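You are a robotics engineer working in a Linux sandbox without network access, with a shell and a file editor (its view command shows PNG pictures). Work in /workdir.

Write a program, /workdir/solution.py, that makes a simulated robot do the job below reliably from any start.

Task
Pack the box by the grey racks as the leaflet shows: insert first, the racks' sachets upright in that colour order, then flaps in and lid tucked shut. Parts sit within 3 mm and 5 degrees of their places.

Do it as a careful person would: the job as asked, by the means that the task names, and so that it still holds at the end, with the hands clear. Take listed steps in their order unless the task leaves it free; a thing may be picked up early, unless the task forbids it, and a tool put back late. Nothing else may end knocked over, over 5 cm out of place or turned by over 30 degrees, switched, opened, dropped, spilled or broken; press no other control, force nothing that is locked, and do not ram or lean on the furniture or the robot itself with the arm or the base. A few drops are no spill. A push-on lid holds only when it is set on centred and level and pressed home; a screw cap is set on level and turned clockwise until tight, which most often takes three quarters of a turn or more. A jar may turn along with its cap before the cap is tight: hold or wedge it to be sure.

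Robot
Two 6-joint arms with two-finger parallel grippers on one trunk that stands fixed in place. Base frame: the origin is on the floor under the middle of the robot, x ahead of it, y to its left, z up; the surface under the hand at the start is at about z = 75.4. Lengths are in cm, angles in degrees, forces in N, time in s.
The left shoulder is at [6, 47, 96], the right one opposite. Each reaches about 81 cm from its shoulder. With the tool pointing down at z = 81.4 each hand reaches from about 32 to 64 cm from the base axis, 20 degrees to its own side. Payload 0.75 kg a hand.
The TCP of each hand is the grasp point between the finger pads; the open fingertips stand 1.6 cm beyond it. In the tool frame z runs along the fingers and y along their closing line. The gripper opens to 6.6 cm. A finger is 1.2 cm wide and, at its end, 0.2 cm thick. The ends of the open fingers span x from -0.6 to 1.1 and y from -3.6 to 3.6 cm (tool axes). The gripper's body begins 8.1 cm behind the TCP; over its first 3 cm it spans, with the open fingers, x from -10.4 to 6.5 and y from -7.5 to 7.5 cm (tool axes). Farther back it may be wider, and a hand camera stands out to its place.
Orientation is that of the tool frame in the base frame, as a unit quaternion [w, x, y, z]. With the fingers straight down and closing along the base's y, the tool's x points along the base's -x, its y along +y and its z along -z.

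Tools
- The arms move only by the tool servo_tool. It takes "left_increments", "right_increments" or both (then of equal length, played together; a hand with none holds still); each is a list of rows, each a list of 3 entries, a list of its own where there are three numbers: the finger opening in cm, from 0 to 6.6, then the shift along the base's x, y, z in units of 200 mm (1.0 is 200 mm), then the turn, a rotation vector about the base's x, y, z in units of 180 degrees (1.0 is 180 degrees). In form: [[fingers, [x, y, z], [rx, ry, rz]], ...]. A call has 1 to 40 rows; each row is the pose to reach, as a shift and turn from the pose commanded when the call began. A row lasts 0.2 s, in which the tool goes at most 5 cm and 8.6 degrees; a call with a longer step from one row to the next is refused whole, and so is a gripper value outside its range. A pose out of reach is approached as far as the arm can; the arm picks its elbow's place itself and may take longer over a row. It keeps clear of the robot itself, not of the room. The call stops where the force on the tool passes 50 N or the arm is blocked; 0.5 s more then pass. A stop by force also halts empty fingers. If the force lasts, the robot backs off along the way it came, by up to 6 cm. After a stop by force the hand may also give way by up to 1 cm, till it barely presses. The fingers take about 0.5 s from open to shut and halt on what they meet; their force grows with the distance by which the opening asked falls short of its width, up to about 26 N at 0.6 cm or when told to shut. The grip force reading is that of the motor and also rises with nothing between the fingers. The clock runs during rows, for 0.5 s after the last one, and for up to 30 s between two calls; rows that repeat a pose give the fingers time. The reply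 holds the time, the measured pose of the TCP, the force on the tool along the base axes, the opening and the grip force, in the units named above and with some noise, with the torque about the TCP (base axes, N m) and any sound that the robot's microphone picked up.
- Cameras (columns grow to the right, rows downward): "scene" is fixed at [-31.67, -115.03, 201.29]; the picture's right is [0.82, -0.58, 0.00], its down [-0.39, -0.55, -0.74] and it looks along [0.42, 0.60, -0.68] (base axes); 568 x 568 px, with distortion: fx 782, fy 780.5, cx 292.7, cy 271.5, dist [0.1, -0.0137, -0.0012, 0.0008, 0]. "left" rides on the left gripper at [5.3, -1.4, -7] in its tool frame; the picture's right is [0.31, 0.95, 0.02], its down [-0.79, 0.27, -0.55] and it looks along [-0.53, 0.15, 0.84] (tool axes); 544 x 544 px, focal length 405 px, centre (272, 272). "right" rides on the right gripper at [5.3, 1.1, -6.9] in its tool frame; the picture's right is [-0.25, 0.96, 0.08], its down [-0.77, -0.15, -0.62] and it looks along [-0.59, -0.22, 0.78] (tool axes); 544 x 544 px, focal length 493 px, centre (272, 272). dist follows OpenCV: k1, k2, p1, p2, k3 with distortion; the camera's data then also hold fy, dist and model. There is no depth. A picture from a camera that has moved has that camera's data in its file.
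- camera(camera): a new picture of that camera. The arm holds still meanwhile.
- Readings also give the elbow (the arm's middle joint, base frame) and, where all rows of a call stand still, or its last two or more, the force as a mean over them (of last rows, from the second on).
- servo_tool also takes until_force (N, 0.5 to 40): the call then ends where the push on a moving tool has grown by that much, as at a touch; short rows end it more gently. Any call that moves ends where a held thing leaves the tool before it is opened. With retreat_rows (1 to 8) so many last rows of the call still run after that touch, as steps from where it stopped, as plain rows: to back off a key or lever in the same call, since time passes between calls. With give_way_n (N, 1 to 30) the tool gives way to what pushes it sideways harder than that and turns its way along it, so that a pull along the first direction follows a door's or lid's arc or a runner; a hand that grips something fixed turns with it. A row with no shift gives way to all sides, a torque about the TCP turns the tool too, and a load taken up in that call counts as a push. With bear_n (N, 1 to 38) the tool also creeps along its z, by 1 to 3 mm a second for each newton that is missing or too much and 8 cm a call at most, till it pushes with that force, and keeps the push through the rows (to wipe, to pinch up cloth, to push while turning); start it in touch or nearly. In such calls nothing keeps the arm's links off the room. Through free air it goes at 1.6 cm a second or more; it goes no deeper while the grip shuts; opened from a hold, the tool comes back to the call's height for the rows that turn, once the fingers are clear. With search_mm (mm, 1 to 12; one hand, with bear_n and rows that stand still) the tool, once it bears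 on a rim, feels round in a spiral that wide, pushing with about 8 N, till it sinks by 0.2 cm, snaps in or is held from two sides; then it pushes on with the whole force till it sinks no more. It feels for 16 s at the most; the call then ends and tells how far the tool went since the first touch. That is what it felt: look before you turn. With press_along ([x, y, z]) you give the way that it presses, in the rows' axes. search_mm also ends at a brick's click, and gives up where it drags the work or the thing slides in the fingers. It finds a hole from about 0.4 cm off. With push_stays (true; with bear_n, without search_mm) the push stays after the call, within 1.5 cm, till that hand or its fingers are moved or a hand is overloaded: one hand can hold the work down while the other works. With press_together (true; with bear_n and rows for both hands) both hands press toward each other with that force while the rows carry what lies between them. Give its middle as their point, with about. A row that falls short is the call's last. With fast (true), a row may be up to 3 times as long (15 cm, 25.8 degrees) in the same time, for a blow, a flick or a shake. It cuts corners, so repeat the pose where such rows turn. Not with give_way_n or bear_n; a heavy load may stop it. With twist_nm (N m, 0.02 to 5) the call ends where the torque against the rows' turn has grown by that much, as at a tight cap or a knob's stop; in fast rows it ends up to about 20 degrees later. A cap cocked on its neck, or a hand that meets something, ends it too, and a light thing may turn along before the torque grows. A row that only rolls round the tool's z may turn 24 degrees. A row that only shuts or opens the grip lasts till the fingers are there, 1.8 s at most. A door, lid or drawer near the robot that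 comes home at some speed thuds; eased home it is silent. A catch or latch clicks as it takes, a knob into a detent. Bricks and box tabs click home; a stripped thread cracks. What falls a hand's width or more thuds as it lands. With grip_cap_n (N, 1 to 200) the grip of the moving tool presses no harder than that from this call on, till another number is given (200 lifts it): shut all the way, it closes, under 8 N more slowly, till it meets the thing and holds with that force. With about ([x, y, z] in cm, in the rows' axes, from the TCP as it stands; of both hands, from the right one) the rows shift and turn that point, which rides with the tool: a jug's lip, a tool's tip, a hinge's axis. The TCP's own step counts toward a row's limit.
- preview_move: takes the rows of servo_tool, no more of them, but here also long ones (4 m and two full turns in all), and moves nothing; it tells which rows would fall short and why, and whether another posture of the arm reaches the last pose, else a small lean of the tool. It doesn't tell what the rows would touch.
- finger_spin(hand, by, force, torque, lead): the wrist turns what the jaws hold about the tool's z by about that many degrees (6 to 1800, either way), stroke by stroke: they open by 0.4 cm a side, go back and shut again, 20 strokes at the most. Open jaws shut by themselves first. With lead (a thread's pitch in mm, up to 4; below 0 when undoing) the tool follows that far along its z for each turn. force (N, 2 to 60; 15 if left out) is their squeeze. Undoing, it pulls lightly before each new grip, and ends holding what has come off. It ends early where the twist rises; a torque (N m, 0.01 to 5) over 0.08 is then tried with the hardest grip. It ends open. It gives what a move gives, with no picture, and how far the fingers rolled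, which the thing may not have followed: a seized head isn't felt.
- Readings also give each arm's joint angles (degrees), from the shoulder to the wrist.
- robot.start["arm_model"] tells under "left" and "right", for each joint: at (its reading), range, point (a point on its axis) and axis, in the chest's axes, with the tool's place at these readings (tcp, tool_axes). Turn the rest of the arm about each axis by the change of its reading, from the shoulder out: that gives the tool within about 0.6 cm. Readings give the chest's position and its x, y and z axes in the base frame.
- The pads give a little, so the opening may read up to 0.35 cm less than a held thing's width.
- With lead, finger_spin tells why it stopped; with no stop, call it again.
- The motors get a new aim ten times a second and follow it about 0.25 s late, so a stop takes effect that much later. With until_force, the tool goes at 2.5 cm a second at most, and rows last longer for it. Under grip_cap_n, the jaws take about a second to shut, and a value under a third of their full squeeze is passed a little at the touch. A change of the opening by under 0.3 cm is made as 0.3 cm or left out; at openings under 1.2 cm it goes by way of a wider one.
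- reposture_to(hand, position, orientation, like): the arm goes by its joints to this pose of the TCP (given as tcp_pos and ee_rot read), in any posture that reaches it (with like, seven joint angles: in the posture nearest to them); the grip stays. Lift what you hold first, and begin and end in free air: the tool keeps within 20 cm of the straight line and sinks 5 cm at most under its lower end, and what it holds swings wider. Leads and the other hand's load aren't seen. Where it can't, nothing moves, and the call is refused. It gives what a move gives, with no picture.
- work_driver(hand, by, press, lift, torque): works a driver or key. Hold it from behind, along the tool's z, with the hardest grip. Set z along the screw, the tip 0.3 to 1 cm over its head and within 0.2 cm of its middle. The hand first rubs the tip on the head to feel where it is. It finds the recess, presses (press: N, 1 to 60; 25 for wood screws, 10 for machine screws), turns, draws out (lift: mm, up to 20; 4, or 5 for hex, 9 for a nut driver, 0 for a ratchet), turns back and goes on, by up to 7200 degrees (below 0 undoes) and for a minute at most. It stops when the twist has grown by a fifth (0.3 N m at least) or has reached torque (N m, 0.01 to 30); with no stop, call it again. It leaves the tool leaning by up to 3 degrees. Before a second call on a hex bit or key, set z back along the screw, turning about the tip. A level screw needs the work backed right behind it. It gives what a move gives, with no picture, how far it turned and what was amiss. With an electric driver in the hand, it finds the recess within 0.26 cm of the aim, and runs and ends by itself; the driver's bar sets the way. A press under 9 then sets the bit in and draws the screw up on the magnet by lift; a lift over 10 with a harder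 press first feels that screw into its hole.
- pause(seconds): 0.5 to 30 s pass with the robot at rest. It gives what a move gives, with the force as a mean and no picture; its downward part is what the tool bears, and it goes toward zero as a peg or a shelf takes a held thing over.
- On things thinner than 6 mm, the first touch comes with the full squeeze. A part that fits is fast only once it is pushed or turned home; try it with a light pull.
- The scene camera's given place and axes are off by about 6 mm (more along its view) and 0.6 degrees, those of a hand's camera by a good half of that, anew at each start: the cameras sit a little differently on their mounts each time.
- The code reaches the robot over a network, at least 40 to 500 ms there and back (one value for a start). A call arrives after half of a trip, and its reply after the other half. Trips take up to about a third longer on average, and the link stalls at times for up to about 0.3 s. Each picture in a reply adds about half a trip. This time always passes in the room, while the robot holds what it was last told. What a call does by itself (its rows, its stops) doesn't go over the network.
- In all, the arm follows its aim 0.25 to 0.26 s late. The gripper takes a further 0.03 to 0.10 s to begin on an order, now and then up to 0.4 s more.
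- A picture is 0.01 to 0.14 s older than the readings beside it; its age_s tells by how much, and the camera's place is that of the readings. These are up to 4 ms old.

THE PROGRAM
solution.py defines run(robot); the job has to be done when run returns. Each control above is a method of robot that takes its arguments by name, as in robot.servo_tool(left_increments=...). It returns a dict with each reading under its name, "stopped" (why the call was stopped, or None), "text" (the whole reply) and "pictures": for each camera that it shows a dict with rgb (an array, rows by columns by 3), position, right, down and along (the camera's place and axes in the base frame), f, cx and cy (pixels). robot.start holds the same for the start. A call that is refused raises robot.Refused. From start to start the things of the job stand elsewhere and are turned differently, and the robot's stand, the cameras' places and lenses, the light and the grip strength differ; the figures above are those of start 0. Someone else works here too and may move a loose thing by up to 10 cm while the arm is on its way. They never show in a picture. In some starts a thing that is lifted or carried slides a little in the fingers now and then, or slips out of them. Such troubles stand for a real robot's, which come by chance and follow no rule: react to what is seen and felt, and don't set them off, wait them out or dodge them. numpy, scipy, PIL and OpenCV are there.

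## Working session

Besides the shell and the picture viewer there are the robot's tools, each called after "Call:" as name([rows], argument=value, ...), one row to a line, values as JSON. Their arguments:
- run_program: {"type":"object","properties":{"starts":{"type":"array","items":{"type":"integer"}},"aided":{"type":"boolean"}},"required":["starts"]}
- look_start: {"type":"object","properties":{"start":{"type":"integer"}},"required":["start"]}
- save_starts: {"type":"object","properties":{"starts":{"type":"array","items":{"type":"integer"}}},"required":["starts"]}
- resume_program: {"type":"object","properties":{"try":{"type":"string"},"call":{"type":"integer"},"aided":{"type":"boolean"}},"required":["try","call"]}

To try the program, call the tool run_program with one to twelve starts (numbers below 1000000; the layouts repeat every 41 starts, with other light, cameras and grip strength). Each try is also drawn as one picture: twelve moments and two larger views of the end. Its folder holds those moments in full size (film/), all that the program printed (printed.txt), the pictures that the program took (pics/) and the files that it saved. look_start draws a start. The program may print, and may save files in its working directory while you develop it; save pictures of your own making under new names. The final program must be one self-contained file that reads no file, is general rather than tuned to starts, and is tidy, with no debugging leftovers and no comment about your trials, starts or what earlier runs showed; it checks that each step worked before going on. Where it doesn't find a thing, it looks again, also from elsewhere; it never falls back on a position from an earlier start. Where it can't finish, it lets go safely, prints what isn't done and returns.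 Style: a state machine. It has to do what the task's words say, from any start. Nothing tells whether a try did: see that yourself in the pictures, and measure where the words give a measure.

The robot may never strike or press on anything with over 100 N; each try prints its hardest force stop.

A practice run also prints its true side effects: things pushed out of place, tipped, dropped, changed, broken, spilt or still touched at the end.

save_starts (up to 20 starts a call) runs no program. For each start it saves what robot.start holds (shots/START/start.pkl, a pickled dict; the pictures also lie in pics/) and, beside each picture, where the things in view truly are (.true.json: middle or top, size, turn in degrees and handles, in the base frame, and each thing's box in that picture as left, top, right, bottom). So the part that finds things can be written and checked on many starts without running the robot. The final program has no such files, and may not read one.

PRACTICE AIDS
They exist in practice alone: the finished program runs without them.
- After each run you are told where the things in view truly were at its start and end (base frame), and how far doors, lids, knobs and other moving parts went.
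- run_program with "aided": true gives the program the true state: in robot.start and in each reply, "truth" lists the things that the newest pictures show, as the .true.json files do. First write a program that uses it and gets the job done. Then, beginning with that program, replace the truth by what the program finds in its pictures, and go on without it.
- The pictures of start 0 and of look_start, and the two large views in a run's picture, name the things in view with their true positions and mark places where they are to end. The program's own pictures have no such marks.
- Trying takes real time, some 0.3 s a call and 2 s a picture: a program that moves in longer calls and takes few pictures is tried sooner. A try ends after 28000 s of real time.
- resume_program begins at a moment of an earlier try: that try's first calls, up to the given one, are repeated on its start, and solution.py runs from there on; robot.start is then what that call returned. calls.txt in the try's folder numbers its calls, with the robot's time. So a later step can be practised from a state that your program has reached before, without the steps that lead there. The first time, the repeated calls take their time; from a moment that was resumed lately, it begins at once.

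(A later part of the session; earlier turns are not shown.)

```bash
cd /workdir && sed -n 1,400p src/70_job.py
```

```text
# ---------------------------------------------------------------- the job

GRIP_CAP = 9
SACHET_BITE, SACHET_HOVER, SACHET_CARRY = 1.2, 8.6, 10.3
SACHET_LEAN, RELEASE_OPENING = 2.4, 0.9
LID_ANGLES = np.r_[0:50, 50:130:2]


class Job:
    """The state machine. Each state is a method that gives the name of the next one."""

    def __init__(self, robot):
        self.rig = Rig(robot)
        self.world, self.scene = self.rig.world, Scene(self.rig)
        self.sachet = self.hand = self.grip = self.pitch = self.taken_at = self.left_at = None
        self.visits = Counter()

    def insert_top(self):
        T = self.world.thing("insert")
        return pose((0, 0, wrap(yaw_of(T) + 25, 180) - 25), T[:3, 3] + (0, 0, RIB_TOP * self.world.scale))

    def seat(self, sachet):
        """The pose in which a sachet is to end."""
        insert = self.scene.insert_in_box
        return self.scene.in_box(shift(y=insert[1, 3]) @ box_seat(sachet.slot) @ rot_z(yaw_of(insert)))

    def packed(self):
        return [sachet for sachet in self.scene.sachets if sachet.status == "packed"]

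    def held(self):
        return self.world.hand(self.hand) @ self.grip

    def take_up(self, hand, T, outline):
        self.hand, self.taken_at = hand, self.world.hand(hand)
        self.grip = inv(self.taken_at) @ T
        self.scene.loads[hand] = placed(self.grip, outline)

    def let_go(self, opening):
        self.left_at = self.held()
        self.rig.grip(self.hand, opening)
        self.grip, self.scene.loads[self.hand] = None, np.zeros((0, 4))

    def free_hands(self):
        return HANDS if self.grip is None else (OTHER[self.hand],)

    def sight_box(self, picture):
        before, shape = self.scene.box, self.scene.spot("box", picture, 12)
        if not shape:
            raise Trouble("the box can't be seen")
        by, turn = gap(before, self.scene.box)
        if norm(by) > 2 or norm(turn) > 10:
            raise Trouble("the box has moved")
        return shape

    def survey(self):
        scene = self.scene = Scene(self.rig)
        self.rig.go_both({hand: [shift(27, SIDE[hand] * 21, 106) @ pointing(0, -8)] for hand in HANDS},
                         opening=6.6, grip_cap_n=GRIP_CAP)
        left = scene.find_rack("left", (39, 21))
        right = scene.find_rack("right", left - (0, 43, 0))
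        order = scene.read_leaflet()
        first = scene.find("box", HANDS[::-1], (left + right) / 2 + (7, 0, 0))
        for hand in (first, OTHER[first]):
            scene.locate("box", hand, 26, -SIDE[hand] * 10, -8)
            scene.locate("box", hand, 27, -SIDE[hand] * 65, 22)
            scene.park(hand)
        scene.find("insert", ["left"], left + (14, 0, 0))
        sachets = scene.find_sachets("left") + scene.find_sachets("right")
        for sachet, colour in zip(sachets, name_colours([sachet.hue for sachet in sachets], 2)):
            sachet.colour = colour
        if not all(same_colour(sachet.hue, HUES[sachet.colour]) for sachet in sachets):
            raise Trouble("the racks don't show two sachets of each colour")
        scene.sachets = sorted(sachets, key=lambda sachet: order.index(sachet.colour))
        for slot, sachet in enumerate(scene.sachets):
            sachet.slot = slot
        note(order, [s.colour[0] + s.hand[0] for s in scene.sachets])  #D
        return "place_box"

    def stages(self):
        """The moves that are still to be made: that of the insert, and those of the sachets."""
        scene = self.scene
        insert = [("left", self.insert_top(), shift(z=RIB_TOP))] * ("insert" in scene.known)
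        sachets = [(sachet.hand, scene.top_of(sachet), scaled(box_seat(sachet.slot), self.world.scale))
                   for sachet in scene.sachets if sachet.status != "packed"]
        return [moves for moves in (insert, sachets) if moves]

    def place_box(self):
        """Slide the box to where both hands reach it for the next stage of the work."""
        scene, planner = self.scene, Planner(self.scene)
        gain = 1 if "insert" in scene.known else planner.SLIDE_COST
        plan = planner.place_for(scene.box, self.stages(), self.free_hands(), gain)
        if not plan:
            return "next_step"
        hand, route = plan
        note('  plan', hand, route[-1][:2, 3], float(yaw_of(route[-1])))  #D

        def grip(box, above=0.0):
            return box_grip(box, self.world.scale, hand, planner.filled, above)

        before = scene.box
        scene.park(OTHER[hand])
        if norm(gap(before, scene.locate("box", hand))[0]) > 1:
            raise Trouble("the box has moved")
        scene.travel(hand, grip(scene.box, 6), opening=6.6)
        self.sight_box(scene.look(hand))
        self.rig.move(hand, grip(scene.box, 4), opening=3)
        self.rig.settle(hand, grip(scene.box), (0.5, 0.35, 0.3))
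        self.rig.grip(hand, 0, grip_cap_n=GRIP_CAP)
        self.rig.move(hand, *[moved(grip(T), (0, 0, 0.3)) for T in [scene.box] + route], speed=6)
        self.rig.move(hand, grip(route[-1]), speed=4)
        self.rig.grip(hand, 3)
        self.rig.move(hand, grip(route[-1], 6))
        self.world.put("box", route[-1], 1)
        if norm(gap(route[-1], scene.locate("box", hand))[0]) > 2:
            raise Trouble("the box didn't come along")
        scene.park(hand)
        return "next_step"

    def next_step(self):
        scene = self.scene
        if scene.insert_in_box is None:
            return "set_insert" if self.grip is not None else "take_insert" if "insert" in scene.known else "check_insert"
        self.sachet = next((sachet for sachet in scene.sachets if sachet.status != "packed"), None)
        if self.sachet:
            return {"racked": "take_sachet", "held": "aim_sachet", "lost": "check_sachet"}[self.sachet.status]
        return "check_flaps" if scene.lid == LID_OPEN else "check_lid"

    def take_insert(self):
        """Grip the insert across its five middle ribs, no deeper than lets the fingers open between them."""
        scene, world, scale = self.scene, self.world, self.world.scale
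        scene.locate("insert", "left", 24, yaw_of(self.insert_top()))
        pitch, _ = Planner(scene).pitch_for("left", self.insert_top(), scene.in_box(shift(z=RIB_TOP)), scene.box)
        span = (4 * RIB_PITCH + 0.55) * scale
        bite = RIB_TOP - RIB_FLANK + finger_depth(0.52, pitch)
        scene.travel("left", tips_at(self.insert_top() @ shift(-2.5), 0, pitch, -2.5), opening=span + 0.35)
        if not world.measure("insert", scene.look("left"), INSERT, 0.65, (12, 8, 5, 3, 2)):
            raise Trouble("the insert isn't under the hand")
        top = self.insert_top() @ shift(0.25)
        self.rig.move("left", *[tips_at(top, 0, pitch, depth) for depth in (-3.7, -2.2)], speed=4.5, rest=0)
        self.rig.settle("left", tips_at(top, 0, pitch, -0.9), (0.25, 0.12, 0.3))
        self.rig.settle("left", tips_at(top, 0, pitch, bite), (0.3, 0.25, 0.12))
        width = self.rig.grip("left", 0, grip_cap_n=GRIP_CAP)
        note('  width', float(width), float(span), 'pitch', pitch)  #D
        if abs(width - span) > 0.4:
            self.rig.grip("left", min(width + 0.3, 6.6))
            raise Trouble("the fingers missed the insert's ribs")
        self.take_up("left", self.insert_top() @ shift(z=-RIB_TOP * scale),
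                     balls_at(lattice(np.linspace(-5, 5, 4), np.linspace(-6.8, 6.8, 5), 0)))
        scene.known.discard("insert")
        self.rig.lift("left", 10.5, speed=8)
        return "set_insert"

    def watch(self, hand, T, tool, headings=(82, 70, 58, 46, 35), pitches=(32, 22)):
        """Turn a hand's camera on the pose T from the box's side, clear of the other hand at the pose tool."""
        avoid = [block(shift(*ball[:3]), (0, 0, -8), (0, 0, 3), ball[3] + 1) for ball in placed(tool, BODY_BALLS)]
        views = [(distance, yaw_of(self.scene.box) - SIDE[hand] * heading, pitch)
                 for heading in headings for pitch in pitches for distance in (26, 30)]
        self.scene.face(hand, T[:3, 3], views, avoid)

    def set_insert(self):
        scene, world = self.scene, self.world

        def holding(height, back=0.0):
            return scene.in_box(shift(back, 0, height)) @ inv(self.grip)

        self.watch("right", scene.in_box(shift(z=7.5)), holding(7.5))
        self.sight_box(scene.look("right"))
        scene.travel("left", holding(11))
        for height in (9.4, 7.7):
            self.rig.settle("left", holding(height), (0.3, 0.3, 0.4))
            box_seen = False
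            for hand, doubt in (("left", spread(0.2, 0.15, 0.2, 1, 3, 1)), ("right", spread(0.15, 0.05, 0.15, 0.5, 1, 0.5))):
                picture = scene.look(hand)
                fit = fit_shape(picture, INSERT, world.view(picture, self.held()), doubt, (6, 4, 3, 2, 1.5))
                note('  held', hand, float(fit.support), fit.change); mark(picture, fit.pose, INSERT)  #D
                box_seen |= bool(scene.spot("box", picture.without(apply(fit.pose, INSERT.points))))
                if fit.support > 0.6:
                    self.grip = inv(world.hand("left")) @ world.unview(picture, fit.pose)
                elif hand == "left":
                    raise Trouble("the insert isn't in the hand")
            compare(self, 'insert', self.held() @ shift(z=1.35))  #D
            if not box_seen:
                raise Trouble("the box isn't under the insert")
        self.rig.move("left", holding(8.8, 0.12), speed=6, rest=0)
        self.rig.settle("left", holding(7.2, 0.12), (0.1, 0.08, 0.3))
        self.rig.move("left", holding(5.7, 0.12), holding(4), holding(2.2), speed=4.5, rest=0)
        self.rig.settle("left", holding(0.6), (0.13, 0.3, 0.3))
        self.let_go(self.rig.arms["left"].width + 0.3)
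        self.rig.lift("left", 1.2, speed=4.5, rest=0)
        if self.rig.grip("left", 6.6) < 6.45:
            note('  WEDGED')  #D
            self.rig.grip("left", self.rig.arms["left"].width - 0.3)
        self.rig.lift("left", 8)
        return "check_insert"

    def check_insert(self):
        scene, world = self.scene, self.world
        scene.shapes["box"] = OPEN_BOX
        scene.face("left", scene.in_box(shift(z=4))[:3, 3],
                   [(distance, yaw_of(scene.box), pitch) for pitch in (-15, -8, 0, 8, 16) for distance in (24, 21, 19)])
        picture = scene.look("left")
        world.loosen("box", 0.2)
        self.sight_box(picture)
        floor = world.view(picture, scene.in_box(shift(z=BOX_FLOOR)))
        fit = fit_shape(picture, RIBS, floor, spread(0.15, 0.15, 0.1, 0.5, 0.5, 1), (4, 3, 2, 1.2))
        note('  insert in box', float(fit.support), fit.change); mark(picture, fit.pose, RIBS)  #D
        compare(self, 'insert', world.unview(picture, fit.pose) @ shift(z=1.35))  #D
        if fit.support < 0.6:
            return "seek_insert"
        scene.insert_in_box = nudged(np.eye(4), fit.change * [1, 1, 0, 0, 0, 1])
        return "place_box"

    def seek_insert(self):
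        self.scene.find("insert", ["left"], self.left_at[:3, 3])
        return "take_insert"

    def sight_sachet(self, sachet, views, spans, least):
        """Look at a sachet in its rack until it is about where it was expected."""
        scene, hand = self.scene, sachet.hand
        for _ in range(3):
            top = scene.top_of(sachet)
            scene.face(hand, top[:3, 3] - (0, 0, 1), [(d, yaw_of(top) + heading, p) for d, heading, p in views])
            picture = scene.look(hand)
            expected = self.world.view(picture, top)
            T, quality = search_sachet(picture, sachet.hue, expected, spans)
            note('  sight', float(quality), difference(expected, T)); mark(picture, T)  #D
            if quality < least:
                break
            sachet.sighting = Sighting(hand, picture.joints, T)
            if (np.abs(difference(expected, T)[:2]) < 0.7 * np.array(spans[:2]) + 0.1).all():
                return
        scene.find_in_rack(sachet)
        raise Trouble(f"a {sachet.colour} sachet isn't where it was")

    def take_sachet(self):
        scene, world, sachet, hand = self.scene, self.world, self.sachet, self.sachet.hand
        self.pitch, _ = Planner(scene).pitch_for(hand, scene.top_of(sachet), self.seat(sachet), scene.box)
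        if norm(gap(world.hand(OTHER[hand]), scene.box)[0][:2]) < 14:
            scene.park(OTHER[hand])
        slants = [(d, SIDE[hand] * heading, 8) for heading in (-55, -40, 55) for d in (22, 26)]
        self.sight_sachet(sachet, slants, (2.4, 1.5, 0, 0, 0, 8), 0.3)
        edgewise = [(d, -SIDE[hand] * 15, pitch) for d in (17, 21, 25) for pitch in (5, 15)]
        self.sight_sachet(sachet, edgewise, (0, 0.9, 0, 0, 0, 4), 0.15)
        top = scene.top_of(sachet)
        scene.travel(hand, tips_at(top, 0, self.pitch, -2.5), opening=2)
        self.rig.move(hand, tips_at(top, 0, self.pitch, -0.6), speed=5, rest=0)
        self.pinch_sachet(hand, top, SACHET_BITE)
        return self.draw_out(hand, top)

    def pinch_sachet(self, hand, top, bite):
        self.rig.settle(hand, tips_at(top, 0, self.pitch, bite), (0.4, 0.25, 0.15))
        width = self.rig.grip(hand, 0, grip_cap_n=GRIP_CAP)
        note('  pitch', self.pitch, 'width', float(width))  #D
        if not self.rig.arms[hand].squeezes or width > 0.7:
            self.rig.grip(hand, width + RELEASE_OPENING)
            raise Trouble(f"the fingers missed a {self.sachet.colour} sachet")

    def draw_out(self, hand, top):
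        self.sachet.status = "held"
        self.take_up(hand, top, balls_at(lattice(np.linspace(-4.7, 4.7, 5), 0, [0, -3, -6]), 0.2))
        self.grip[1, 3] = 0
        self.rig.lift(hand, 3, speed=5, rest=0)
        self.rig.lift(hand, self.seat(self.sachet)[2, 3] + SACHET_CARRY - self.held()[2, 3], speed=12, rest=0)
        return "aim_sachet"

    def box_in(self, picture):
        """The box's pose as this one picture shows it."""
        shape, doubt = self.sight_box(picture), spread(0.1, 0.1, 0.08, 0.25, 0.25, 0.3)
        return fit_shape(picture, shape, self.world.view(picture, self.scene.box), doubt, (3, 2, 1.2)).pose

    def sight_held(self, cov):
        """See with the other hand where the sachet hangs over the box, given the doubt about that. Gives the fit."""
        scene, world, hue, picture = self.scene, self.world, self.sachet.hue, self.rig.look(OTHER[self.hand])
        T, quality = search_sachet(picture, hue, world.view(picture, self.held()), (2, 0, 1.2, 0, 12, 0))
        if quality < 0.15:
            raise Trouble(f"the {self.sachet.colour} sachet can't be seen in the hand")
        before = scene.box
        over_box = inv(before) @ self.held()
        expected = self.box_in(scene.past_other_hand(picture).without(apply(T, SACHET_BODY))) @ scaled(over_box, 1 / world.scale)
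        slip = difference(expected, T) * [1, 0, 1, 0, 1, 0]
        cov = cov + spread(*difference(before, scene.box)) + spread(*slip) * (norm(slip / [1, 1, 1, 9, 9, 9]) > 0.8)
        fit = fit_sachet(picture, hue, expected, cov + spread(0.03, 0.03, 0.03, 0.2, 0.2, 0.2), T)
        note('  held', float(quality), float(fit.support), fit.change); mark(picture, fit.pose, SACHET)  #D
        self.grip = inv(world.hand(self.hand)) @ scene.box @ nudged(over_box, fit.change)
        hang(self)  #D
        return fit

    def lean(self):
        """A sachet is set down leaning on the rib away from the others, as it would else topple farther."""
        return -SACHET_LEAN if self.sachet.slot == 9 else SACHET_LEAN

    def holding(self, height):
        """The tool pose that holds the sachet this far above its seat, a little askew if the arm's reach demands it."""
        seat, tall, arm = self.seat(self.sachet), SACHET_HEIGHT * self.world.scale, self.rig.arms[self.hand]
        tool = shift(z=-tall) @ rot_x(self.lean()) @ shift(z=tall) @ inv(self.grip)
        skew = min(range(-6, 7), key=lambda yaw: 1e-3 * abs(yaw)
                   + lack(arm.slack_in_reach(seat @ pose((0, 0, yaw), (0, 0, height)) @ tool), 1.1))
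        return seat @ pose((0, 0, skew), (0, 0, height)) @ tool

    def aim_sachet(self):
        """Measure the sachet over its slot from two sides, and anew if it hung far from where it was thought."""
        hand, other, before = self.hand, OTHER[self.hand], self.grip
        middle = self.seat(self.sachet) @ shift(z=SACHET_HOVER - 5.5)
        self.watch(other, middle, self.holding(SACHET_HOVER), (48, 55, 40, 62), (27, 35))
        picture = self.scene.look(other)
        self.sight_box(picture.without(apply(self.world.view(picture, self.held()), SACHET_BODY)))
        self.scene.travel(hand, self.holding(SACHET_CARRY), speed=12)
        self.rig.settle(hand, self.holding(SACHET_HOVER), (0.6, 0.6, 0.5))
        about_pinch = np.eye(6)
        about_pinch[1, 3] = -np.radians(SACHET_BITE)
        first = self.sight_held(about_pinch @ spread(0.4, 0.2, 0.3, 5, 3, 5) @ about_pinch.T)
        self.watch(other, middle, self.holding(SACHET_HOVER))
        second = self.sight_held(first.cov)
        sure = min(first.support, second.support) > 0.65 and norm(second.change[3:]) < 3
        if (sure and norm(gap(before, self.grip)[0]) < 0.8) or self.visits["aim_sachet", self.sachet] % 3 == 0:
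            return "set_sachet"
        return "aim_sachet"

    def set_sachet(self):
        """Lower the sachet into its slot as far as the fingers have room."""
        hand = self.hand
        self.rig.move(hand, self.holding(SACHET_HOVER - 1.8), self.holding(4.6), speed=5, rest=0)
        self.rig.settle(hand, self.holding(3.1), (0.25, 0.12, 0.3))
        hang(self)  #D
        lift = 0.05 + self.finger_lift(self.holding(0))
        miss = self.rig.settle(hand, self.holding(lift), (0.09, 0.15, 0.22), hop=max(1.5 - lift, 0.9))
        trace(self, 'low')  #D
        if norm(miss) > 0.7:
            self.rig.lift(hand, SACHET_HOVER, speed=6)
            return "aim_sachet"
        return "release_sachet"

    def finger_lift(self, tool):
        """How much higher than at this pose the opened fingers must stay to clear neighbours, walls and flaps."""
        slot, taken, lifts = self.sachet.slot, [sachet.slot for sachet in self.packed()], [0.0]
        T = inv(self.seat(self.sachet)) @ tool
        for side in (1, -1):
            _, ys, zs = apply(T, (FINGER_BACK + (0, RELEASE_OPENING / 2, 0)) * (1, side, 1)).T / self.world.scale
            wall = BOX_Y - 0.12 - 4.5 * RIB_PITCH - side * self.scene.insert_in_box[1, 3]
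            limits = [(RIB_PITCH + (0.1 if side * self.lean() > 0 else 0.3), 0)] * (slot - side in taken)
            limits += [(wall, 0.35), (wall + 1.3, 2.55)] * (slot - side not in range(10))
            lifts += [z - np.interp(y, side * ys, zs) for y, z in limits]
        return max(lifts)

    def release_sachet(self):
        """Let go, then shut the fingers just above the seat: they take the sachet again if it hasn't sunk in."""
        hand, tool = self.hand, self.world.hand(self.hand)
        rise = self.seat(self.sachet)[2, 3] + SACHET_BITE - apply(tool, FINGERTIPS)[2]
        raised = moved(self.held(), (0, 0, rise))
        self.let_go(RELEASE_OPENING)
        self.sachet.status = "lost"
        self.rig.lift(hand, rise, speed=6, rest=0)
        self.rig.grip(hand, 0)
        trace(self, 'test')  #D
        if self.rig.arms[hand].squeezes:
            return self.draw_out(hand, raised)
        self.rig.lift(hand, 4, opening=1.8, rest=0)
        return "check_sachet"

    def look_into_box(self, headings, pitches):
        """A close picture of the sachets' tops, and the box's pose in it."""
        scene = self.scene
        views = [(distance, yaw_of(scene.box) - SIDE[self.hand] * heading, pitch)
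                 for heading in headings for pitch in pitches for distance in (18, 21)]
        scene.face(self.hand, self.seat(self.sachet)[:3, 3], views)
        picture = scene.look(self.hand)
        return picture, self.box_in(picture)

    def sight_ribs(self, picture, box):
        """Follow the insert, which has a little play in the box."""
        scene = self.scene
        bodies = [apply(box @ box_seat(slot), SACHET_BODY) for slot in range(self.sachet.slot + 1)]
        fit = fit_shape(picture.without(*bodies), RIBS, box @ scene.insert_in_box @ shift(z=BOX_FLOOR),
                        spread(0.08, 0.12, 0.02, 0.1, 0.1, 0.5), (4, 3, 2, 1.2))
        note('  ribs', float(fit.support), fit.count, fit.change)  #D
        if fit.support > 0.7:
            scene.insert_in_box = nudged(scene.insert_in_box, fit.change * [1, 1, 0, 0, 0, 1])

    def check_sachet(self):
        """Measure from above and from the side where the sachet's top edge has come to rest."""
        scene, sachet = self.scene, self.sachet
        self.world.loosen("box", 0.1)
        picture, box = self.look_into_box([0], range(-15, 50, 10))
        self.sight_ribs(picture, box)
        seat = scaled(inv(scene.box) @ self.seat(sachet), 1 / self.world.scale)
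        across, edge = top_edge(picture, sachet.hue, box @ seat)
        mark(picture, box @ seat @ shift(y=across), _TOP)  #D
        picture, box = self.look_into_box((90, 72, 55), range(0, 45, 10))
        T = box @ seat @ shift(y=across)
        _, border = search_sachet(picture, sachet.hue, T, (0, 0, 0.2, 0, 0, 0))
        shifts = [side_edges(picture, sachet.hue, T)]
        picture = scene.look(OTHER[self.hand])
        with suppress(Trouble):
            shifts.append(side_edges(picture, sachet.hue, self.box_in(picture) @ seat @ shift(y=across)))
        note('  ENDS', shifts)  #D
        shifts = [x for x in shifts if x is not None]
        sachet.offset = np.mean(shifts or 0), across
        top_note(self, sachet, edge, border)  #D
```

```bash
cd /workdir && sed -n 400,650p src/70_job.py
```

```text
        top_note(self, sachet, edge, border)  #D
        beside = abs(across) > 0.6
        if edge + border < 0.15 or (beside and edge < 0.15):
            return "seek_sachet"
        if beside or (abs(sachet.offset[0]) > 0.24 and sachet.retaken < 2):
            return "retake_sachet"
        sachet.status = "packed"
        return "place_box" if sachet is scene.sachets[-1] else "next_step"

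    def retake_sachet(self):
        """Take a sachet that stands wrongly in the box by its top edge."""
        scene, sachet, hand = self.scene, self.sachet, self.hand
        sachet.retaken += 1
        top = self.seat(sachet) @ shift(*sachet.offset)
        self.pitch, _ = Planner(scene).pitch_for(hand, top, top, scene.box)
        scene.travel(hand, tips_at(top, 0, self.pitch, -5), opening=RELEASE_OPENING)
        self.rig.move(hand, tips_at(top, 0, self.pitch, -2.6), speed=5)
        self.rig.settle(hand, tips_at(top, 0, self.pitch, -1.0), (0.3, 0.12, 0.3))
        self.pinch_sachet(hand, top, SACHET_BITE - min(self.finger_lift(tips_at(top, 0, self.pitch, SACHET_BITE)), 0.6))
        return self.draw_out(hand, top)

    def seek_sachet(self):
        if not self.scene.find_in_rack(self.sachet):
            raise Trouble(f"a {self.sachet.colour} sachet is neither in its slot nor in its rack")
        self.sachet.status = "racked"
        return "next_step"

    def push(self, hand, *poses, speed=2.5, touching=True, **how):
        """Move in touch with the box, going on where the robot takes a card that springs away for a lost load."""
        for _ in range(4):
            if not self.rig.go(hand, *poses, speed=speed, touching=touching, **how):
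                tell(self, hand)  #D
                return
            here = self.world.hand(hand)
            poses = poses[np.argmin([norm(gap(here, T)[0]) for T in poses]):]
        raise Trouble(f"the {hand} hand can't get on")

    def open_flaps(self, picture):
        """The hands on whose sides a flap still stands up."""
        box = self.world.view(picture, self.scene.box)
        support = {hand: max(edge_support(picture, Shape(flap_parts(SIDE[hand], angle)[0], step=0.2), box)
                             for angle in range(100, 130, 3)) for hand in HANDS}
        note('  flaps', np.array(list(support.values())))  #D
        return [hand for hand in HANDS if support[hand] > 0.6]

    def check_flaps(self):
        scene = self.scene
        scene.park("right")
        scene.locate("box", "left", 26, yaw_of(scene.box), 0)
        sachets(self)  #D
        return "fold_flaps" if scene.shapes["box"] is OPEN_BOX or self.open_flaps(scene.look("left")) else "lower_lid"

    def fold_flaps(self):
        """Fold both flaps at once, so that the box isn't pushed aside."""
        scene = self.scene
        closing = Closing(scene.box, self.world.scale)
        for hand in HANDS:
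            self.rig.grip(hand, 0)
            scene.travel(hand, closing.flap(hand, 10, 11), closing.flap_sweep(hand)[0])
        scene.shapes["box"] = BOX_AND_LID
        self.rig.go_both({hand: closing.flap_sweep(hand)[1:] for hand in HANDS}, speed=2.5, touching=True)
        tell(self, 'left'); tell(self, 'right')  #D
        for hand in HANDS:
            self.push(hand, closing.flap(hand, 5.7, 9), closing.flap(hand, 9, 13), speed=6)
        return "check_flaps"

    def lower_lid(self):
        """Draw the lid forward while both flaps are held in, then crease its hinge."""
        scene, closing = self.scene, Closing(self.scene.box, self.world.scale)
        scene.travel("left", moved(closing.hook(127, y=12), (0, 0, 3)), opening=6.6)
        self.rig.grip("right", 0)
        scene.travel("right", closing.flap("right", 7.5, 11))
        self.push("right", *closing.flap_sweep("right")[1:])
        scene.shapes["box"], scene.lid = BOX_BODY, 70
        self.push("left", closing.hook(127), closing.hook(100), closing.hook(82, 6.5), closing.drawing(6.6, 27, 8.6), speed=6)
        for opening, lean, z in ((6.6, 27, 6.7), (5.8, 33, 6.7), (5, 36, 6.7), (4, 35, 6.6), (4, 35, 6.1)):
            self.push("left", closing.drawing(opening, lean, z), opening=opening)
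        self.push("right", closing.flap("right", 5.7, 7.5), closing.flap("right", 10, 8.5), closing.over_lid(11, 16),
                  closing.over_lid(4.5, 16), closing.over_lid(4.5, 12.3), speed=6)
        self.push("left", closing.drawing(4, 35, 7.3), closing.drawing(4, 35, 8, 10), speed=4)
        self.push("left", closing.drawing(4, 5, 14, 17), speed=16)
        self.push("right", closing.over_lid(4.5, 7.7), speed=4)
        self.push("right", closing.over_lid(4.5, 14), speed=6)
        scene.lid = 30
        return "check_lid"

    def sight_lid(self, heading, pitch):
        """For each of LID_ANGLES, how well one view bears out the lid, and a tuck flap that sticks out from it."""
        scene = self.scene
        views = [(distance, yaw_of(scene.box) + heading - less, pitch) for less in (0, 15, 30) for distance in (26, 23, 30)]
        scene.face("right", scene.in_box(shift(-1, 0, 7))[:3, 3], views)
        picture = scene.look("right")
        self.world.loosen("box", 0.4)
        self.sight_box(picture)
        box = self.world.view(picture, scene.box)
        return [(edge_support(picture, Shape(lid_parts(angle, TUCK_OPEN)[0][:3]), box),
                 max(edge_support(picture, Shape(lid_parts(angle, bend)[0][3:]), box) for bend in range(31, 44, 3)))
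                for angle in LID_ANGLES]

    def check_lid(self):
        self.scene.park("left")
        support, out = np.mean([self.sight_lid(30, 15), self.sight_lid(75, 30)], axis=0).T
        best = np.argmax(support + 0.5 * np.maximum(out, 0.55))
        note('  lid', LID_ANGLES[best], float(support[best]), 'out', float(out[best])); truly(self); sachets(self)  #D
        if support[best] < 0.55:
            raise Trouble("the lid can't be made out")
        lid = self.scene.lid = LID_ANGLES[best]
        if lid > 12 or out[best] > 0.62:
            return "lower_lid" if lid > 50 else "tuck_lid"
        return "press_lid" if lid > 1 or not self.visits["press_lid", None] else "finish"

    def finger_ends(self, box):
        """Where the right hand's near and far fingers end, in the nominal lengths and the axes of this box."""
        ends = lattice(0.76, self.rig.arms["right"].width * np.array([0.5, -0.5]), 1.6)
        return apply(inv(box) @ self.world.hand("right"), ends) / self.world.scale

    def sight_held_lid(self):
        """The box's pose and the lid's angle as the right hand sees them from close by, the lid against its fingers."""
        scene, world, picture = self.scene, self.world, self.scene.look("right")
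        (near, far), fits = self.finger_ends(scene.box), []
        for x in np.arange(-2, 1.6, 0.25):
            radius, _, height = far - LID_HINGE - (x, 0, 0)
            lid = shift(x) @ lid_pose(np.degrees(np.arctan2(height, -radius)))
            beyond, _, below = -apply(inv(lid), near) - (LID_LENGTH, 0, 0)
            shape = lid_shape(np.clip(np.degrees(np.arctan2(below, beyond)), TUCK_OPEN, 110))
            expected = world.view(picture, scene.in_box(lid))
            fits.append(fit_shape(picture, shape, expected, spread(0.3, 0.5, 0.15, 1, 1, 2), (12, 8, 5, 3, 2)))
        fit = max(fits, key=lambda fit: fit.support - 0.1 * abs(fit.change[0]))
        lid = world.unview(picture, fit.pose)
        box = pose((0, 0, yaw_of(lid)), lid[:3, 3]) @ shift(*-LID_HINGE * world.scale)
        note('  UNDER', np.array([f.support for f in fits]), float(fit.support), difference(scene.box, box)[[0, 2, 5]], 'near', self.finger_ends(box)[0], 'angle', float(turn_of(inv(box) @ lid)[1]), 'W', self.rig.arms["right"].width); mark(picture, fit.pose, lid_shape(100)); truly(self)  #D
        return box, turn_of(inv(box) @ lid)[1]

    def tuck_lid(self):
        """With a backstop behind the box, bend the tuck flap by its edge, then lead it in by its face."""
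        scene, world, closing = self.scene, self.world, Closing(self.scene.box, self.world.scale)
        yaw = Planner(scene).backstop_yaw(scene.box)
        scene.travel("right", closing.astride(-6.5, 15, 6, aside=4), opening=TUCK_OPENING)
        self.rig.grip("left", 0)
        scene.travel("left", closing.backstop(yaw, 2, 6, 5))
        self.rig.move("left", closing.backstop(yaw, 1.8, 0, 1.5), speed=8)
        self.rig.settle("left", closing.backstop(yaw, 1.6), (0.6, 0.4, 0.25))
        self.push("left", closing.backstop(yaw, -0.7))
        self.push("right", closing.astride(-8.3, 11, 6), closing.astride(-8.3, 8.5, 6), speed=5)
        (box, _), stop = self.sight_held_lid(), world.hand("left")
        astride = Closing(box, world.scale).astride
        self.rig.settle("right", astride(-6.8, 8.1, 6), (0.4, 0.25, 0.2))
        self.push("right", astride(-6.2, 8.1, 6), astride(-5.6, 7.9, 11), astride(-5, 7.8, 12), touching=False)
        self.push("left", stop)
        astride = Closing(self.lead_in(box), world.scale).astride
        opening = self.rig.arms["right"].opening
        self.push("right", astride(-5.4, 6.9, 3, opening))
        self.push("right", *[astride(x, z, 6, opening) for x, z in ((-5.6, 9.5), (-8.3, 10.5), (-8.3, 15))], speed=4)
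        self.push("left", closing.backstop(yaw, 1.5), closing.backstop(yaw, 2, 10, 5), speed=6)
        return "check_lid"

    def lead_in(self, box):
        """Steer the bent flap between wall and sachets; the grip makes the fine steps. Gives the box's last pose."""
        arm, x, z = self.rig.arms["right"], -np.inf, 0
        for _ in range(14):
            astride, miss = Closing(box, self.world.scale).astride, x - TUCK_AIM
            opening = arm.opening + np.copysign(max(1.4 * abs(miss), 0.31), miss)
            if abs(opening - TUCK_OPENING) > 0.7:
                self.push("right", *[astride(-4.55, 7.8, 12)] * bool(miss < -0.3), astride(TUCK_AIM + 0.07, 7.4, 7.5),
                          touching=False, opening=TUCK_OPENING)
            elif abs(miss) > 0.115:
                self.rig.grip("right", opening)
            else:
                self.push("right", astride(TUCK_AIM - 0.05, 7.1 if z > 7.35 else 6.7, 7, arm.width), touching=False)
            box, angle = self.sight_held_lid()
            x, _, z = self.finger_ends(box)[0]
            if angle < 8.4:
                break
        return box

    def press_lid(self):
        closing = Closing(self.scene.box, self.world.scale)
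        self.scene.travel("right", closing.astride(-4.1, 11, 0, 2), opening=2)
        self.push("right", closing.astride(-4.1, 8.5, 0, 2), closing.astride(-4.1, 5.8, 0, 2))
        self.push("right", closing.astride(-4.1, 11, 0, 2), speed=6)
        return "check_lid"

    def finish(self):
        for hand in HANDS:
            self.scene.park(hand)
        print("The box is packed and shut.")
        return "done"

    def raise_hands(self):
        for hand, arm in self.rig.arms.items():
            if hand in self.free_hands() and arm.squeezes:
                self.rig.grip(hand, min(arm.width + 1.5, 6.6))
            here = self.world.hand(hand)
            self.rig.go(hand, moved(here, (0, 0, max(self.world.table + 16 - here[2, 3], 0))), speed=6)

    def recover(self):
        """Get the hands clear, and find out what they still hold and where the box stands."""
        scene = self.scene
        if not scene.sachets:
            return "survey"
        if self.grip is not None and not self.rig.arms[self.hand].squeezes:
            self.let_go(self.rig.arms[self.hand].width)
            if self.sachet:
                self.sachet.status = "lost"
        self.raise_hands()
        hand = max(self.free_hands(), key=lambda hand: SIDE[hand] * scene.box[1, 3])
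        scene.park(OTHER[hand])
        self.world.loosen("box", 0.3)
        scene.locate("box", hand)
        scene.park(hand)
        return "place_box" if scene.shapes["box"] in (EMPTY_BOX, OPEN_BOX) else "next_step"

    def put_back(self):
        if self.grip is not None:
            self.scene.park(OTHER[self.hand])
            self.scene.travel(self.hand, moved(self.taken_at, (0, 0, 8)), speed=10)
            self.rig.go(self.hand, moved(self.taken_at, (0, 0, 0.3)), speed=4)
            self.let_go(min(self.rig.arms[self.hand].width + 0.7, 6.6))

    def give_up(self):
        scene = self.scene
        for step in (self.put_back, self.raise_hands):
            try:
                step()
            except (Trouble, self.rig.robot.Refused) as trouble:
                print(f"{step.__name__}: {trouble}")
        undone = ["the insert isn't in the box"] * (scene.insert_in_box is None)
        undone += [f"{10 - len(self.packed())} of 10 sachets aren't packed"] * (len(self.packed()) < 10)
        print("Not done:", "; ".join(undone + ["the lid isn't tucked shut"]) + ".")
        return "done"

    def run(self, state="survey"):
        while state != "done":
            snapshot(self, state)  #D
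            self.visits[state, self.sachet] += 1
            if state != "next_step" and self.visits[state, self.sachet] > (10 if state.startswith("check") else 6):
                state = "give_up"
            try:
                state = getattr(self, state)()
            except (Trouble, self.rig.robot.Refused) as trouble:
                print(f"{state}: {trouble}")
                note('TROUBLE', trouble)  #D
                state = "recover"
        snapshot(self, state)  #D


def run(robot):
    Job(robot).run()
```

```bash
cd /workdir && cat src/60_scene.py
```

```text
# ---------------------------------------------------------------- the scene

@dataclass
class Sighting:
    """A pose as a camera saw it, so that it gains from all that is learnt of the arm later."""
    hand: str
    joints: np.ndarray
    seen: np.ndarray


@dataclass(eq=False)
class Sachet:
    hand: str
    hue: float
    sighting: Sighting
    rack_slot: int
    colour: str = None
    slot: int = None
    status: str = "racked"        # then "held" and "packed", or "lost"
    offset: tuple = (0.0, 0.0)    # of its top edge from where it belongs, along and across the slot
    retaken: int = 0


OCTAHEDRON = 1.25 * np.vstack([np.eye(3), -np.eye(3)])


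class Scene:
    """Knows where everything is, looks at it and takes the hands safely past it."""

    def __init__(self, rig):
        self.rig, self.world = rig, rig.world
        self.racks, self.sachets, self.known = {}, [], set()
        self.leaflet = self.insert_in_box = None
        self.loads = {hand: np.zeros((0, 4)) for hand in HANDS}
        self.shapes = {"box": EMPTY_BOX, "insert": INSERT}
        self.lid = LID_OPEN

    @property
    def box(self):
        return self.world.thing("box")

    def in_box(self, T):
        return self.box @ scaled(T, self.world.scale)

    def where(self, sighting, height=0.0):
        """A sighting as an upright pose at this nominal height."""
        T = self.world.unview(sighting, sighting.seen)
        return pose((0, 0, yaw_of(T)), (*T[:2, 3], self.world.table + height * self.world.scale))

    def top_of(self, sachet):
        return self.where(sachet.sighting, RACK_FLOOR + SACHET_HEIGHT)

    def leaflet_foot(self):
        """The leaflet's pose and its own scale, which follows from its standing on the table."""
        eye, T = self.world.camera(self.leaflet)[:3, 3], self.world.unview(self.leaflet, self.leaflet.seen)
        stretch = (eye[2] - self.world.table) / (eye[2] - T[2, 3])
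        return pose((0, 0, yaw_of(T)), eye + stretch * (T[:3, 3] - eye)), stretch * self.world.scale

    # -- what is in the way

    def leaflet_block(self):
        foot, scale = self.leaflet_foot()
        return block(foot @ rot_y(LEAFLET_LEAN), (0, -LEAFLET_Y * scale, 0), (4, LEAFLET_Y * scale, LEAFLET_TOP * scale))

    def part_blocks(self, headroom=0.0):
        """The racks and the parts that stand outside the box."""
        blocks = [block(self.where(rack), (-4, -7.8, 0), (4, 7.8, 3)) for rack in self.racks.values()]
        blocks += [block(self.top_of(sachet), (-4.7, -0.3, -6), (4.7, 0.3, headroom))
                   for sachet in self.sachets if sachet.status == "racked"]
        if "insert" in self.known:
            blocks.append(block(self.world.thing("insert"), (-5, -6.8, 0), (5, 6.8, 2.8 + headroom)))
        return blocks

    def hand_blocks(self, hand):
        return [block(shift(*ball[:3]), (0, 0, 0), (0, 0, 0), ball[3] + 1)
                for ball in placed(self.world.hand(hand), self.balls(hand))]

    def obstacles(self, hand):
        scale, table = self.world.scale, block(shift(z=self.world.table), (0, -90, -9), (90, 90, 0))
        blocks = self.part_blocks() + self.hand_blocks(OTHER[hand]) + [table]
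        if self.leaflet:
            blocks.append(self.leaflet_block())
        if "box" in self.known:
            blocks += [block(self.box, scale * np.array([-5.3, -8.2, 0]), scale * np.array([5.3, 8.2, 8.8])),
                       lid_block(self.box, scale, self.lid)]
        else:
            blocks.append(block(shift(z=self.world.table), (28, -20, 0), (70, 25, 18)))
        return blocks

    def balls(self, hand):
        return np.vstack([hand_balls(self.rig.arms[hand].width), self.loads[hand]])

    def travel(self, hand, goal, *then, **how):
        """Take a hand to the goal by the clearest of several ways, then straight through further poses."""
        self.rig.bend_wrist(hand)
        here, arm, balls, blocks = self.world.hand(hand), self.rig.arms[hand], self.balls(hand), self.obstacles(hand)
        pitch = -np.degrees(np.arcsin((here[2, 0] + goal[2, 0]) / 2))
        yaw = np.mean([wrap(yaw_of(T) + 50 * SIDE[hand]) for T in (here, goal)]) - 50 * SIDE[hand]
        middle = shift(*(here[:3, 3] + goal[:3, 3]) / 2) @ pointing(yaw, pitch)
        routes = [[middle, goal]]
        for rise, back in itertools.product((0, 4, 9, 15), (0, 6, 12)):
            top = max(here[2, 3], goal[2, 3]) + rise
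            routes.append([moved(T, (x, 0, top - T[2, 3])) for T, x in ((here, 0), (middle, -back), (goal, 0))] + [goal])

        def cost(route):
            way = along([here] + route)
            room = clearance(np.array([placed(T, balls) for T in way]), blocks)
            return lack(room, 1.6).sum() + 0.03 * len(way) + 10 * lack(min(map(arm.slack_in_reach, way)), 0.7)

        for route in sorted(routes, key=cost)[:4]:
            swept = np.vstack([placed(T, balls) for T in along([here] + route)])
            clear = cost(route) < 50 and clearance(swept, self.hand_blocks(OTHER[hand])) > -1.5
            if clear and self.rig.path(hand, route, 16) is not None:
                if cost(route) > 3: note('  TIGHT travel', hand, float(cost(route)))  #D
                return self.rig.move(hand, *route, *then, **how)
        raise Trouble(f"the {hand} hand finds no way")

    def park(self, hand):
        y = self.where(self.racks[hand])[1, 3] + SIDE[hand] * 8
        self.travel(hand, shift(25, y, 104) @ pointing(0, 0), opening=None if len(self.loads[hand]) else 6.6)

    # -- looking

    def aimed(self, hand, target, distance, heading, pitch):
        """The tool pose whose camera sees the target between the fingers, along this heading."""
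        mount, midline = self.rig.arms[hand].mount, lattice(0.9, 0, np.arange(1.6, -3, -0.1))
        eye, (_, down, ahead) = mount[:3, 3], apply(inv(mount), midline).T
        ray = unit(midline[np.argmax(down > -0.13 * ahead)] - eye)
        x, y, _ = apply(pointing(0, pitch), ray)
        turn = pointing(heading - np.degrees(np.arctan2(y, x)), pitch)
        return shift(*target - apply(turn, eye + distance * ray)) @ turn

    def face(self, hand, target, views, avoid=()):
        """Take the first of the views (distance, heading, pitch) that has room and is within reach."""
        blocks, arm = self.obstacles(hand) + list(avoid), self.rig.arms[hand]
        poses = [self.aimed(hand, target, *view) for view in views]
        costs = [lack(clearance(placed(T, hand_balls(6.6)), blocks), 2) + lack(arm.slack_in_reach(T), 2) + 0.02 * i
                 for i, T in enumerate(poses)]
        for i in np.argsort(costs):
            joints = self.world.joints_for(hand, poses[i], arm.joints) if costs[i] < 2.5 else None
            if joints is not None and abs(joints[Arm.WRIST_BEND]) > 14:
                return self.travel(hand, poses[i], opening=6.6)
        raise Trouble(f"the {hand} hand has no room for a view")

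    def look(self, hand):
        return self.past_other_hand(self.rig.look(hand))

    def past_other_hand(self, picture):
        other = OTHER[picture.hand]
        balls = placed(inv(self.world.camera(picture)) @ self.world.hand(other), hand_balls(self.rig.arms[other].width))
        return picture.without(*(ball[:3] + ball[3] * OCTAHEDRON for ball in balls if ball[2] > 2 * ball[3]))

    def spot(self, name, picture, reach=0.0, turn=40):
        """Learn a thing's place from a picture, searching within reach if it has moved. Gives the shape that fits."""
        world, shape = self.world, self.shapes[name]
        if name == "box" and name in self.known:
            if world.measure(name, picture, shape, 0.74 if reach else 0.6):
                return shape
            if self.lid == LID_OPEN and world.measure(name, picture, BARE_BOX, 0.74):
                return BARE_BOX
        if not reach:
            return None
        fit, quality = search_shape(picture, shape, world.view(picture, world.thing(name)),
                                    (reach, reach, 0, 0, 0, turn), PAST_INSERT if name == "insert" else None)
        note('  search', name, float(quality))  #D
        if quality < 0.66:
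            return None
        if name not in self.known or not world.measure(name, picture, shape, fit.support - 0.06, (3, 2, 1.2), fit.pose):
            world.put(name, world.unview(picture, fit.pose), 3)
            if name in self.known and not world.measure(name, picture, shape, 0.66, (3, 2, 1.2), fit.pose):
                return None
        return shape

    def locate(self, name, hand, distance=27, heading=0, pitch=-5):
        """Look at the box or the insert until it is where it was expected, in the middle of the picture."""
        height, misses = 7 if name == "box" else 1.5, 0
        for _ in range(6):
            before = self.world.thing(name)
            aside = [(0, 0), (0, 0), (0, 8), (0, -8), (-8, 0), (8, 0)][misses]
            views = itertools.product(distance + 7 * bool(misses) + np.array([0, 4, -3, 8]),
                                      heading - SIDE[hand] * np.array([0, 25, 50]), pitch + np.array([0, 10, 20, 30]))
            self.face(hand, before[:3, 3] + (*aside, height), views)
            if not self.spot(name, self.look(hand), 12):
                misses += 1
            elif norm(gap(before, self.world.thing(name))[0]) < 2.5 and not misses:
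                return self.world.thing(name)
            else:
                misses = 0
        raise Trouble(f"the {name} can't be seen")

    def find_rack(self, hand, guess, slots=range(5)):
        """Look round a guess for a rack with sachets in these slots, until it is seen whole between the fingers."""
        for x, y in ((0, 0), (0, 9), (0, -9), (8, 0), (-7, 0), (7, 10), (7, -10)):
            place, spans = np.array([guess[0] + x, guess[1] + y, self.world.table]), (15, 12, 0, 0, 0, 45)
            self.travel(hand, shift(*place + (-12, 0, 31)) @ pointing(0, -8), opening=6.6)
            for looks in range(4):
                picture = self.look(hand)
                if "box" in self.known:
                    picture.cover(apply(self.world.view(picture, self.box), BARE_BOX.points))
                seen, quality = search_rack(picture, self.world.view(picture, shift(*place)), spans, slots)
                before, place = place, self.where(Sighting(hand, picture.joints, seen))[:3, 3]
                note('  rack', hand, float(quality), place)  #D
                if quality < 0.55 or norm(place[:2] - guess[:2]) > 22:
                    break
                if looks and quality > 0.68 and norm(place - before) < 1.6:
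                    self.racks[hand] = Sighting(hand, picture.joints, seen)
                    return place
                spans = (6, 7, 0, 0, 0, 45)
                self.face(hand, place + (0, 0, 4), itertools.product((34, 38), (0, -SIDE[hand] * 20), (-8, 4, 16)))
        raise Trouble(f"the {hand} rack can't be found")

    def find(self, name, hands, guess):
        """Search for the box or the insert round a guess until two pictures agree."""
        world, turn = self.world, 180 if name == "box" else 90
        for aside, hand in itertools.product(((0, 0), (-6, 0), (6, 0), (0, 8), (0, -8)), hands):
            world.put(name, shift(*guess + (*aside, 0)), 3)
            self.park(OTHER[hand])
            for distance in (36, 30, 33):
                before = world.thing(name)
                views = itertools.product((distance, distance + 5), (0, -SIDE[hand] * 30), (-5, 8, 20))
                self.face(hand, before[:3, 3] + (0, 0, 5 if name == "box" else 1), views)
                if not self.spot(name, self.look(hand), 12, turn):
                    break
                by, turned = gap(before, world.thing(name))
                if distance != 36 and norm(by) < 2 and abs(wrap(turned[2], 2 * turn)) < 8:
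                    self.known.add(name)
                    return hand
        raise Trouble(f"the {name} can't be found")

    def rack_views(self, hand, slots=range(5)):
        """The sachets that one view of a rack after the other shows, at a slant so that their faces are seen."""
        for heading, pitch in ((55, 5), (70, 12), (40, 15)):
            rack = self.where(self.racks[hand])
            views = itertools.product((29, 33), yaw_of(rack) + SIDE[hand] * heading * np.array([-1, -0.7, 1]), [pitch])
            self.face(hand, rack[:3, 3] + (0, 0, 4), views)
            picture, found = self.look(hand), []
            seen, quality = search_rack(picture, self.world.view(picture, rack), (1.8, 1.2, 0, 0, 0, 5), slots)
            note('  rack', hand, float(quality), difference(self.world.view(picture, rack), seen))  #D
            if quality < 0.5:
                continue
            self.racks[hand] = Sighting(hand, picture.joints, seen)
            for slot, out in enumerate((0.5, 0, 0, 0, -0.5)):
                seat, spans = seen @ rack_seat(slot) @ shift(y=out), (2.7, 1.1 + abs(out), 0, 0, 0, 8)
                T, quality = max((search_sachet(picture, hue, seat, spans) for hue in HUES.values()), key=lambda m: m[1])
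                hue, _ = hue_at(picture, apply(T, SACHET_BORDER))
                note('  sachet', hand, slot, float(quality), float(hue)); mark(picture, T)  #D
                if quality > 0.25:
                    found.append(Sachet(hand, hue, Sighting(hand, picture.joints, T), slot))
            yield found

    def find_sachets(self, hand):
        for found in self.rack_views(hand):
            if len(found) == 5:
                return found
        raise Trouble(f"the {hand} rack doesn't show five sachets")

    def find_in_rack(self, wanted):
        """Look over a rack anew, in case it or its sachets have moved. Tells whether the wanted sachet is in it."""
        hand = wanted.hand
        sachets = [s for s in self.sachets if s.hand == hand and s.status == "racked" and s is not wanted] + [wanted]
        slots = [sachet.rack_slot for sachet in sachets]
        with suppress(Trouble):
            self.find_rack(hand, self.where(self.racks[hand])[:3, 3], slots)
        for found in self.rack_views(hand, slots):
            for sachet in sachets:
                alike = [seen for seen in found if same_colour(seen.hue, sachet.hue)]
                if alike:
                    seen = min(alike, key=lambda seen: abs(seen.rack_slot - sachet.rack_slot))
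                    found.remove(seen)
                    sachet.sighting, sachet.rack_slot = seen.sighting, seen.rack_slot
            if alike:
                return True
        return False

    def view_leaflet(self, foot, point, heading, pitch):
        views = [(distance, heading, pitch) for distance in (38, 34, 42)]
        self.face("right", apply(foot, on_leaflet(point * [0.8, 1] - [0, 5])), views)
        return self.look("right")

    def read_leaflet(self):
        """The colour order, from the icons in the corners of the leaflet's steps 3 to 7."""
        icons = np.array([[(1 - step % 4) * LEAFLET_CELL + 1.15, LEAFLET_ROWS[step // 4] - 1] for step in range(2, 7)])
        window, world = lattice(np.arange(-0.9, 1, 0.07), np.arange(-0.9, 1, 0.07), 0)[:, :2], self.world
        guess = shift(*self.where(self.racks["right"])[:3, 3] + (10, -10, 0))
        for aside, heading, pitch in ((0, 0, 35), (5, -10, 40), (-5, 10, 30), (0, -20, 35), (10, 0, 42), (-10, 0, 28)):
            picture, hues = self.view_leaflet(guess @ shift(y=aside), icons.mean(0), heading, pitch), {}
            fit, quality = search_shape(picture, LEAFLET, world.view(picture, guess), (7, 12, 3, 0, 0, 12), PAST_LEAFLET)
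            note('  leaflet', float(quality)); mark(picture, fit.pose, LEAFLET)  #D
            if quality < 0.62:
                continue
            self.leaflet = Sighting("right", picture.joints, fit.pose)
            for looks_left in (3, 2, 1, 0):
                for i, icon in enumerate(icons):
                    points = apply(fit.pose, on_leaflet(icon + window))
                    if fit.support > 0.62 and picture.shows(picture.project(points)).all():
                        hues.setdefault(i, icon_hue(picture, points))
                hidden = [icon for i, icon in enumerate(icons) if i not in hues]
                if not hidden or not looks_left:
                    break
                picture = self.view_leaflet(self.leaflet_foot()[0], hidden[0], heading, pitch)
                expected = world.view(picture, world.unview(self.leaflet, self.leaflet.seen))
                fit, _ = search_shape(picture, LEAFLET, expected, (0, 3, 3, 0, 0, 0), tries=3)
                note('  leaflet again', float(fit.support)); mark(picture, fit.pose, LEAFLET)  #D
            if not hidden:
                hues = [hues[i] for i in range(5)]
                order = name_colours(hues, 1)
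                note('  icons', np.array(hues))  #D
                if all(same_colour(hue, HUES[name]) for hue, name in zip(hues, order)):
                    return order
        raise Trouble("the leaflet can't be read")
```

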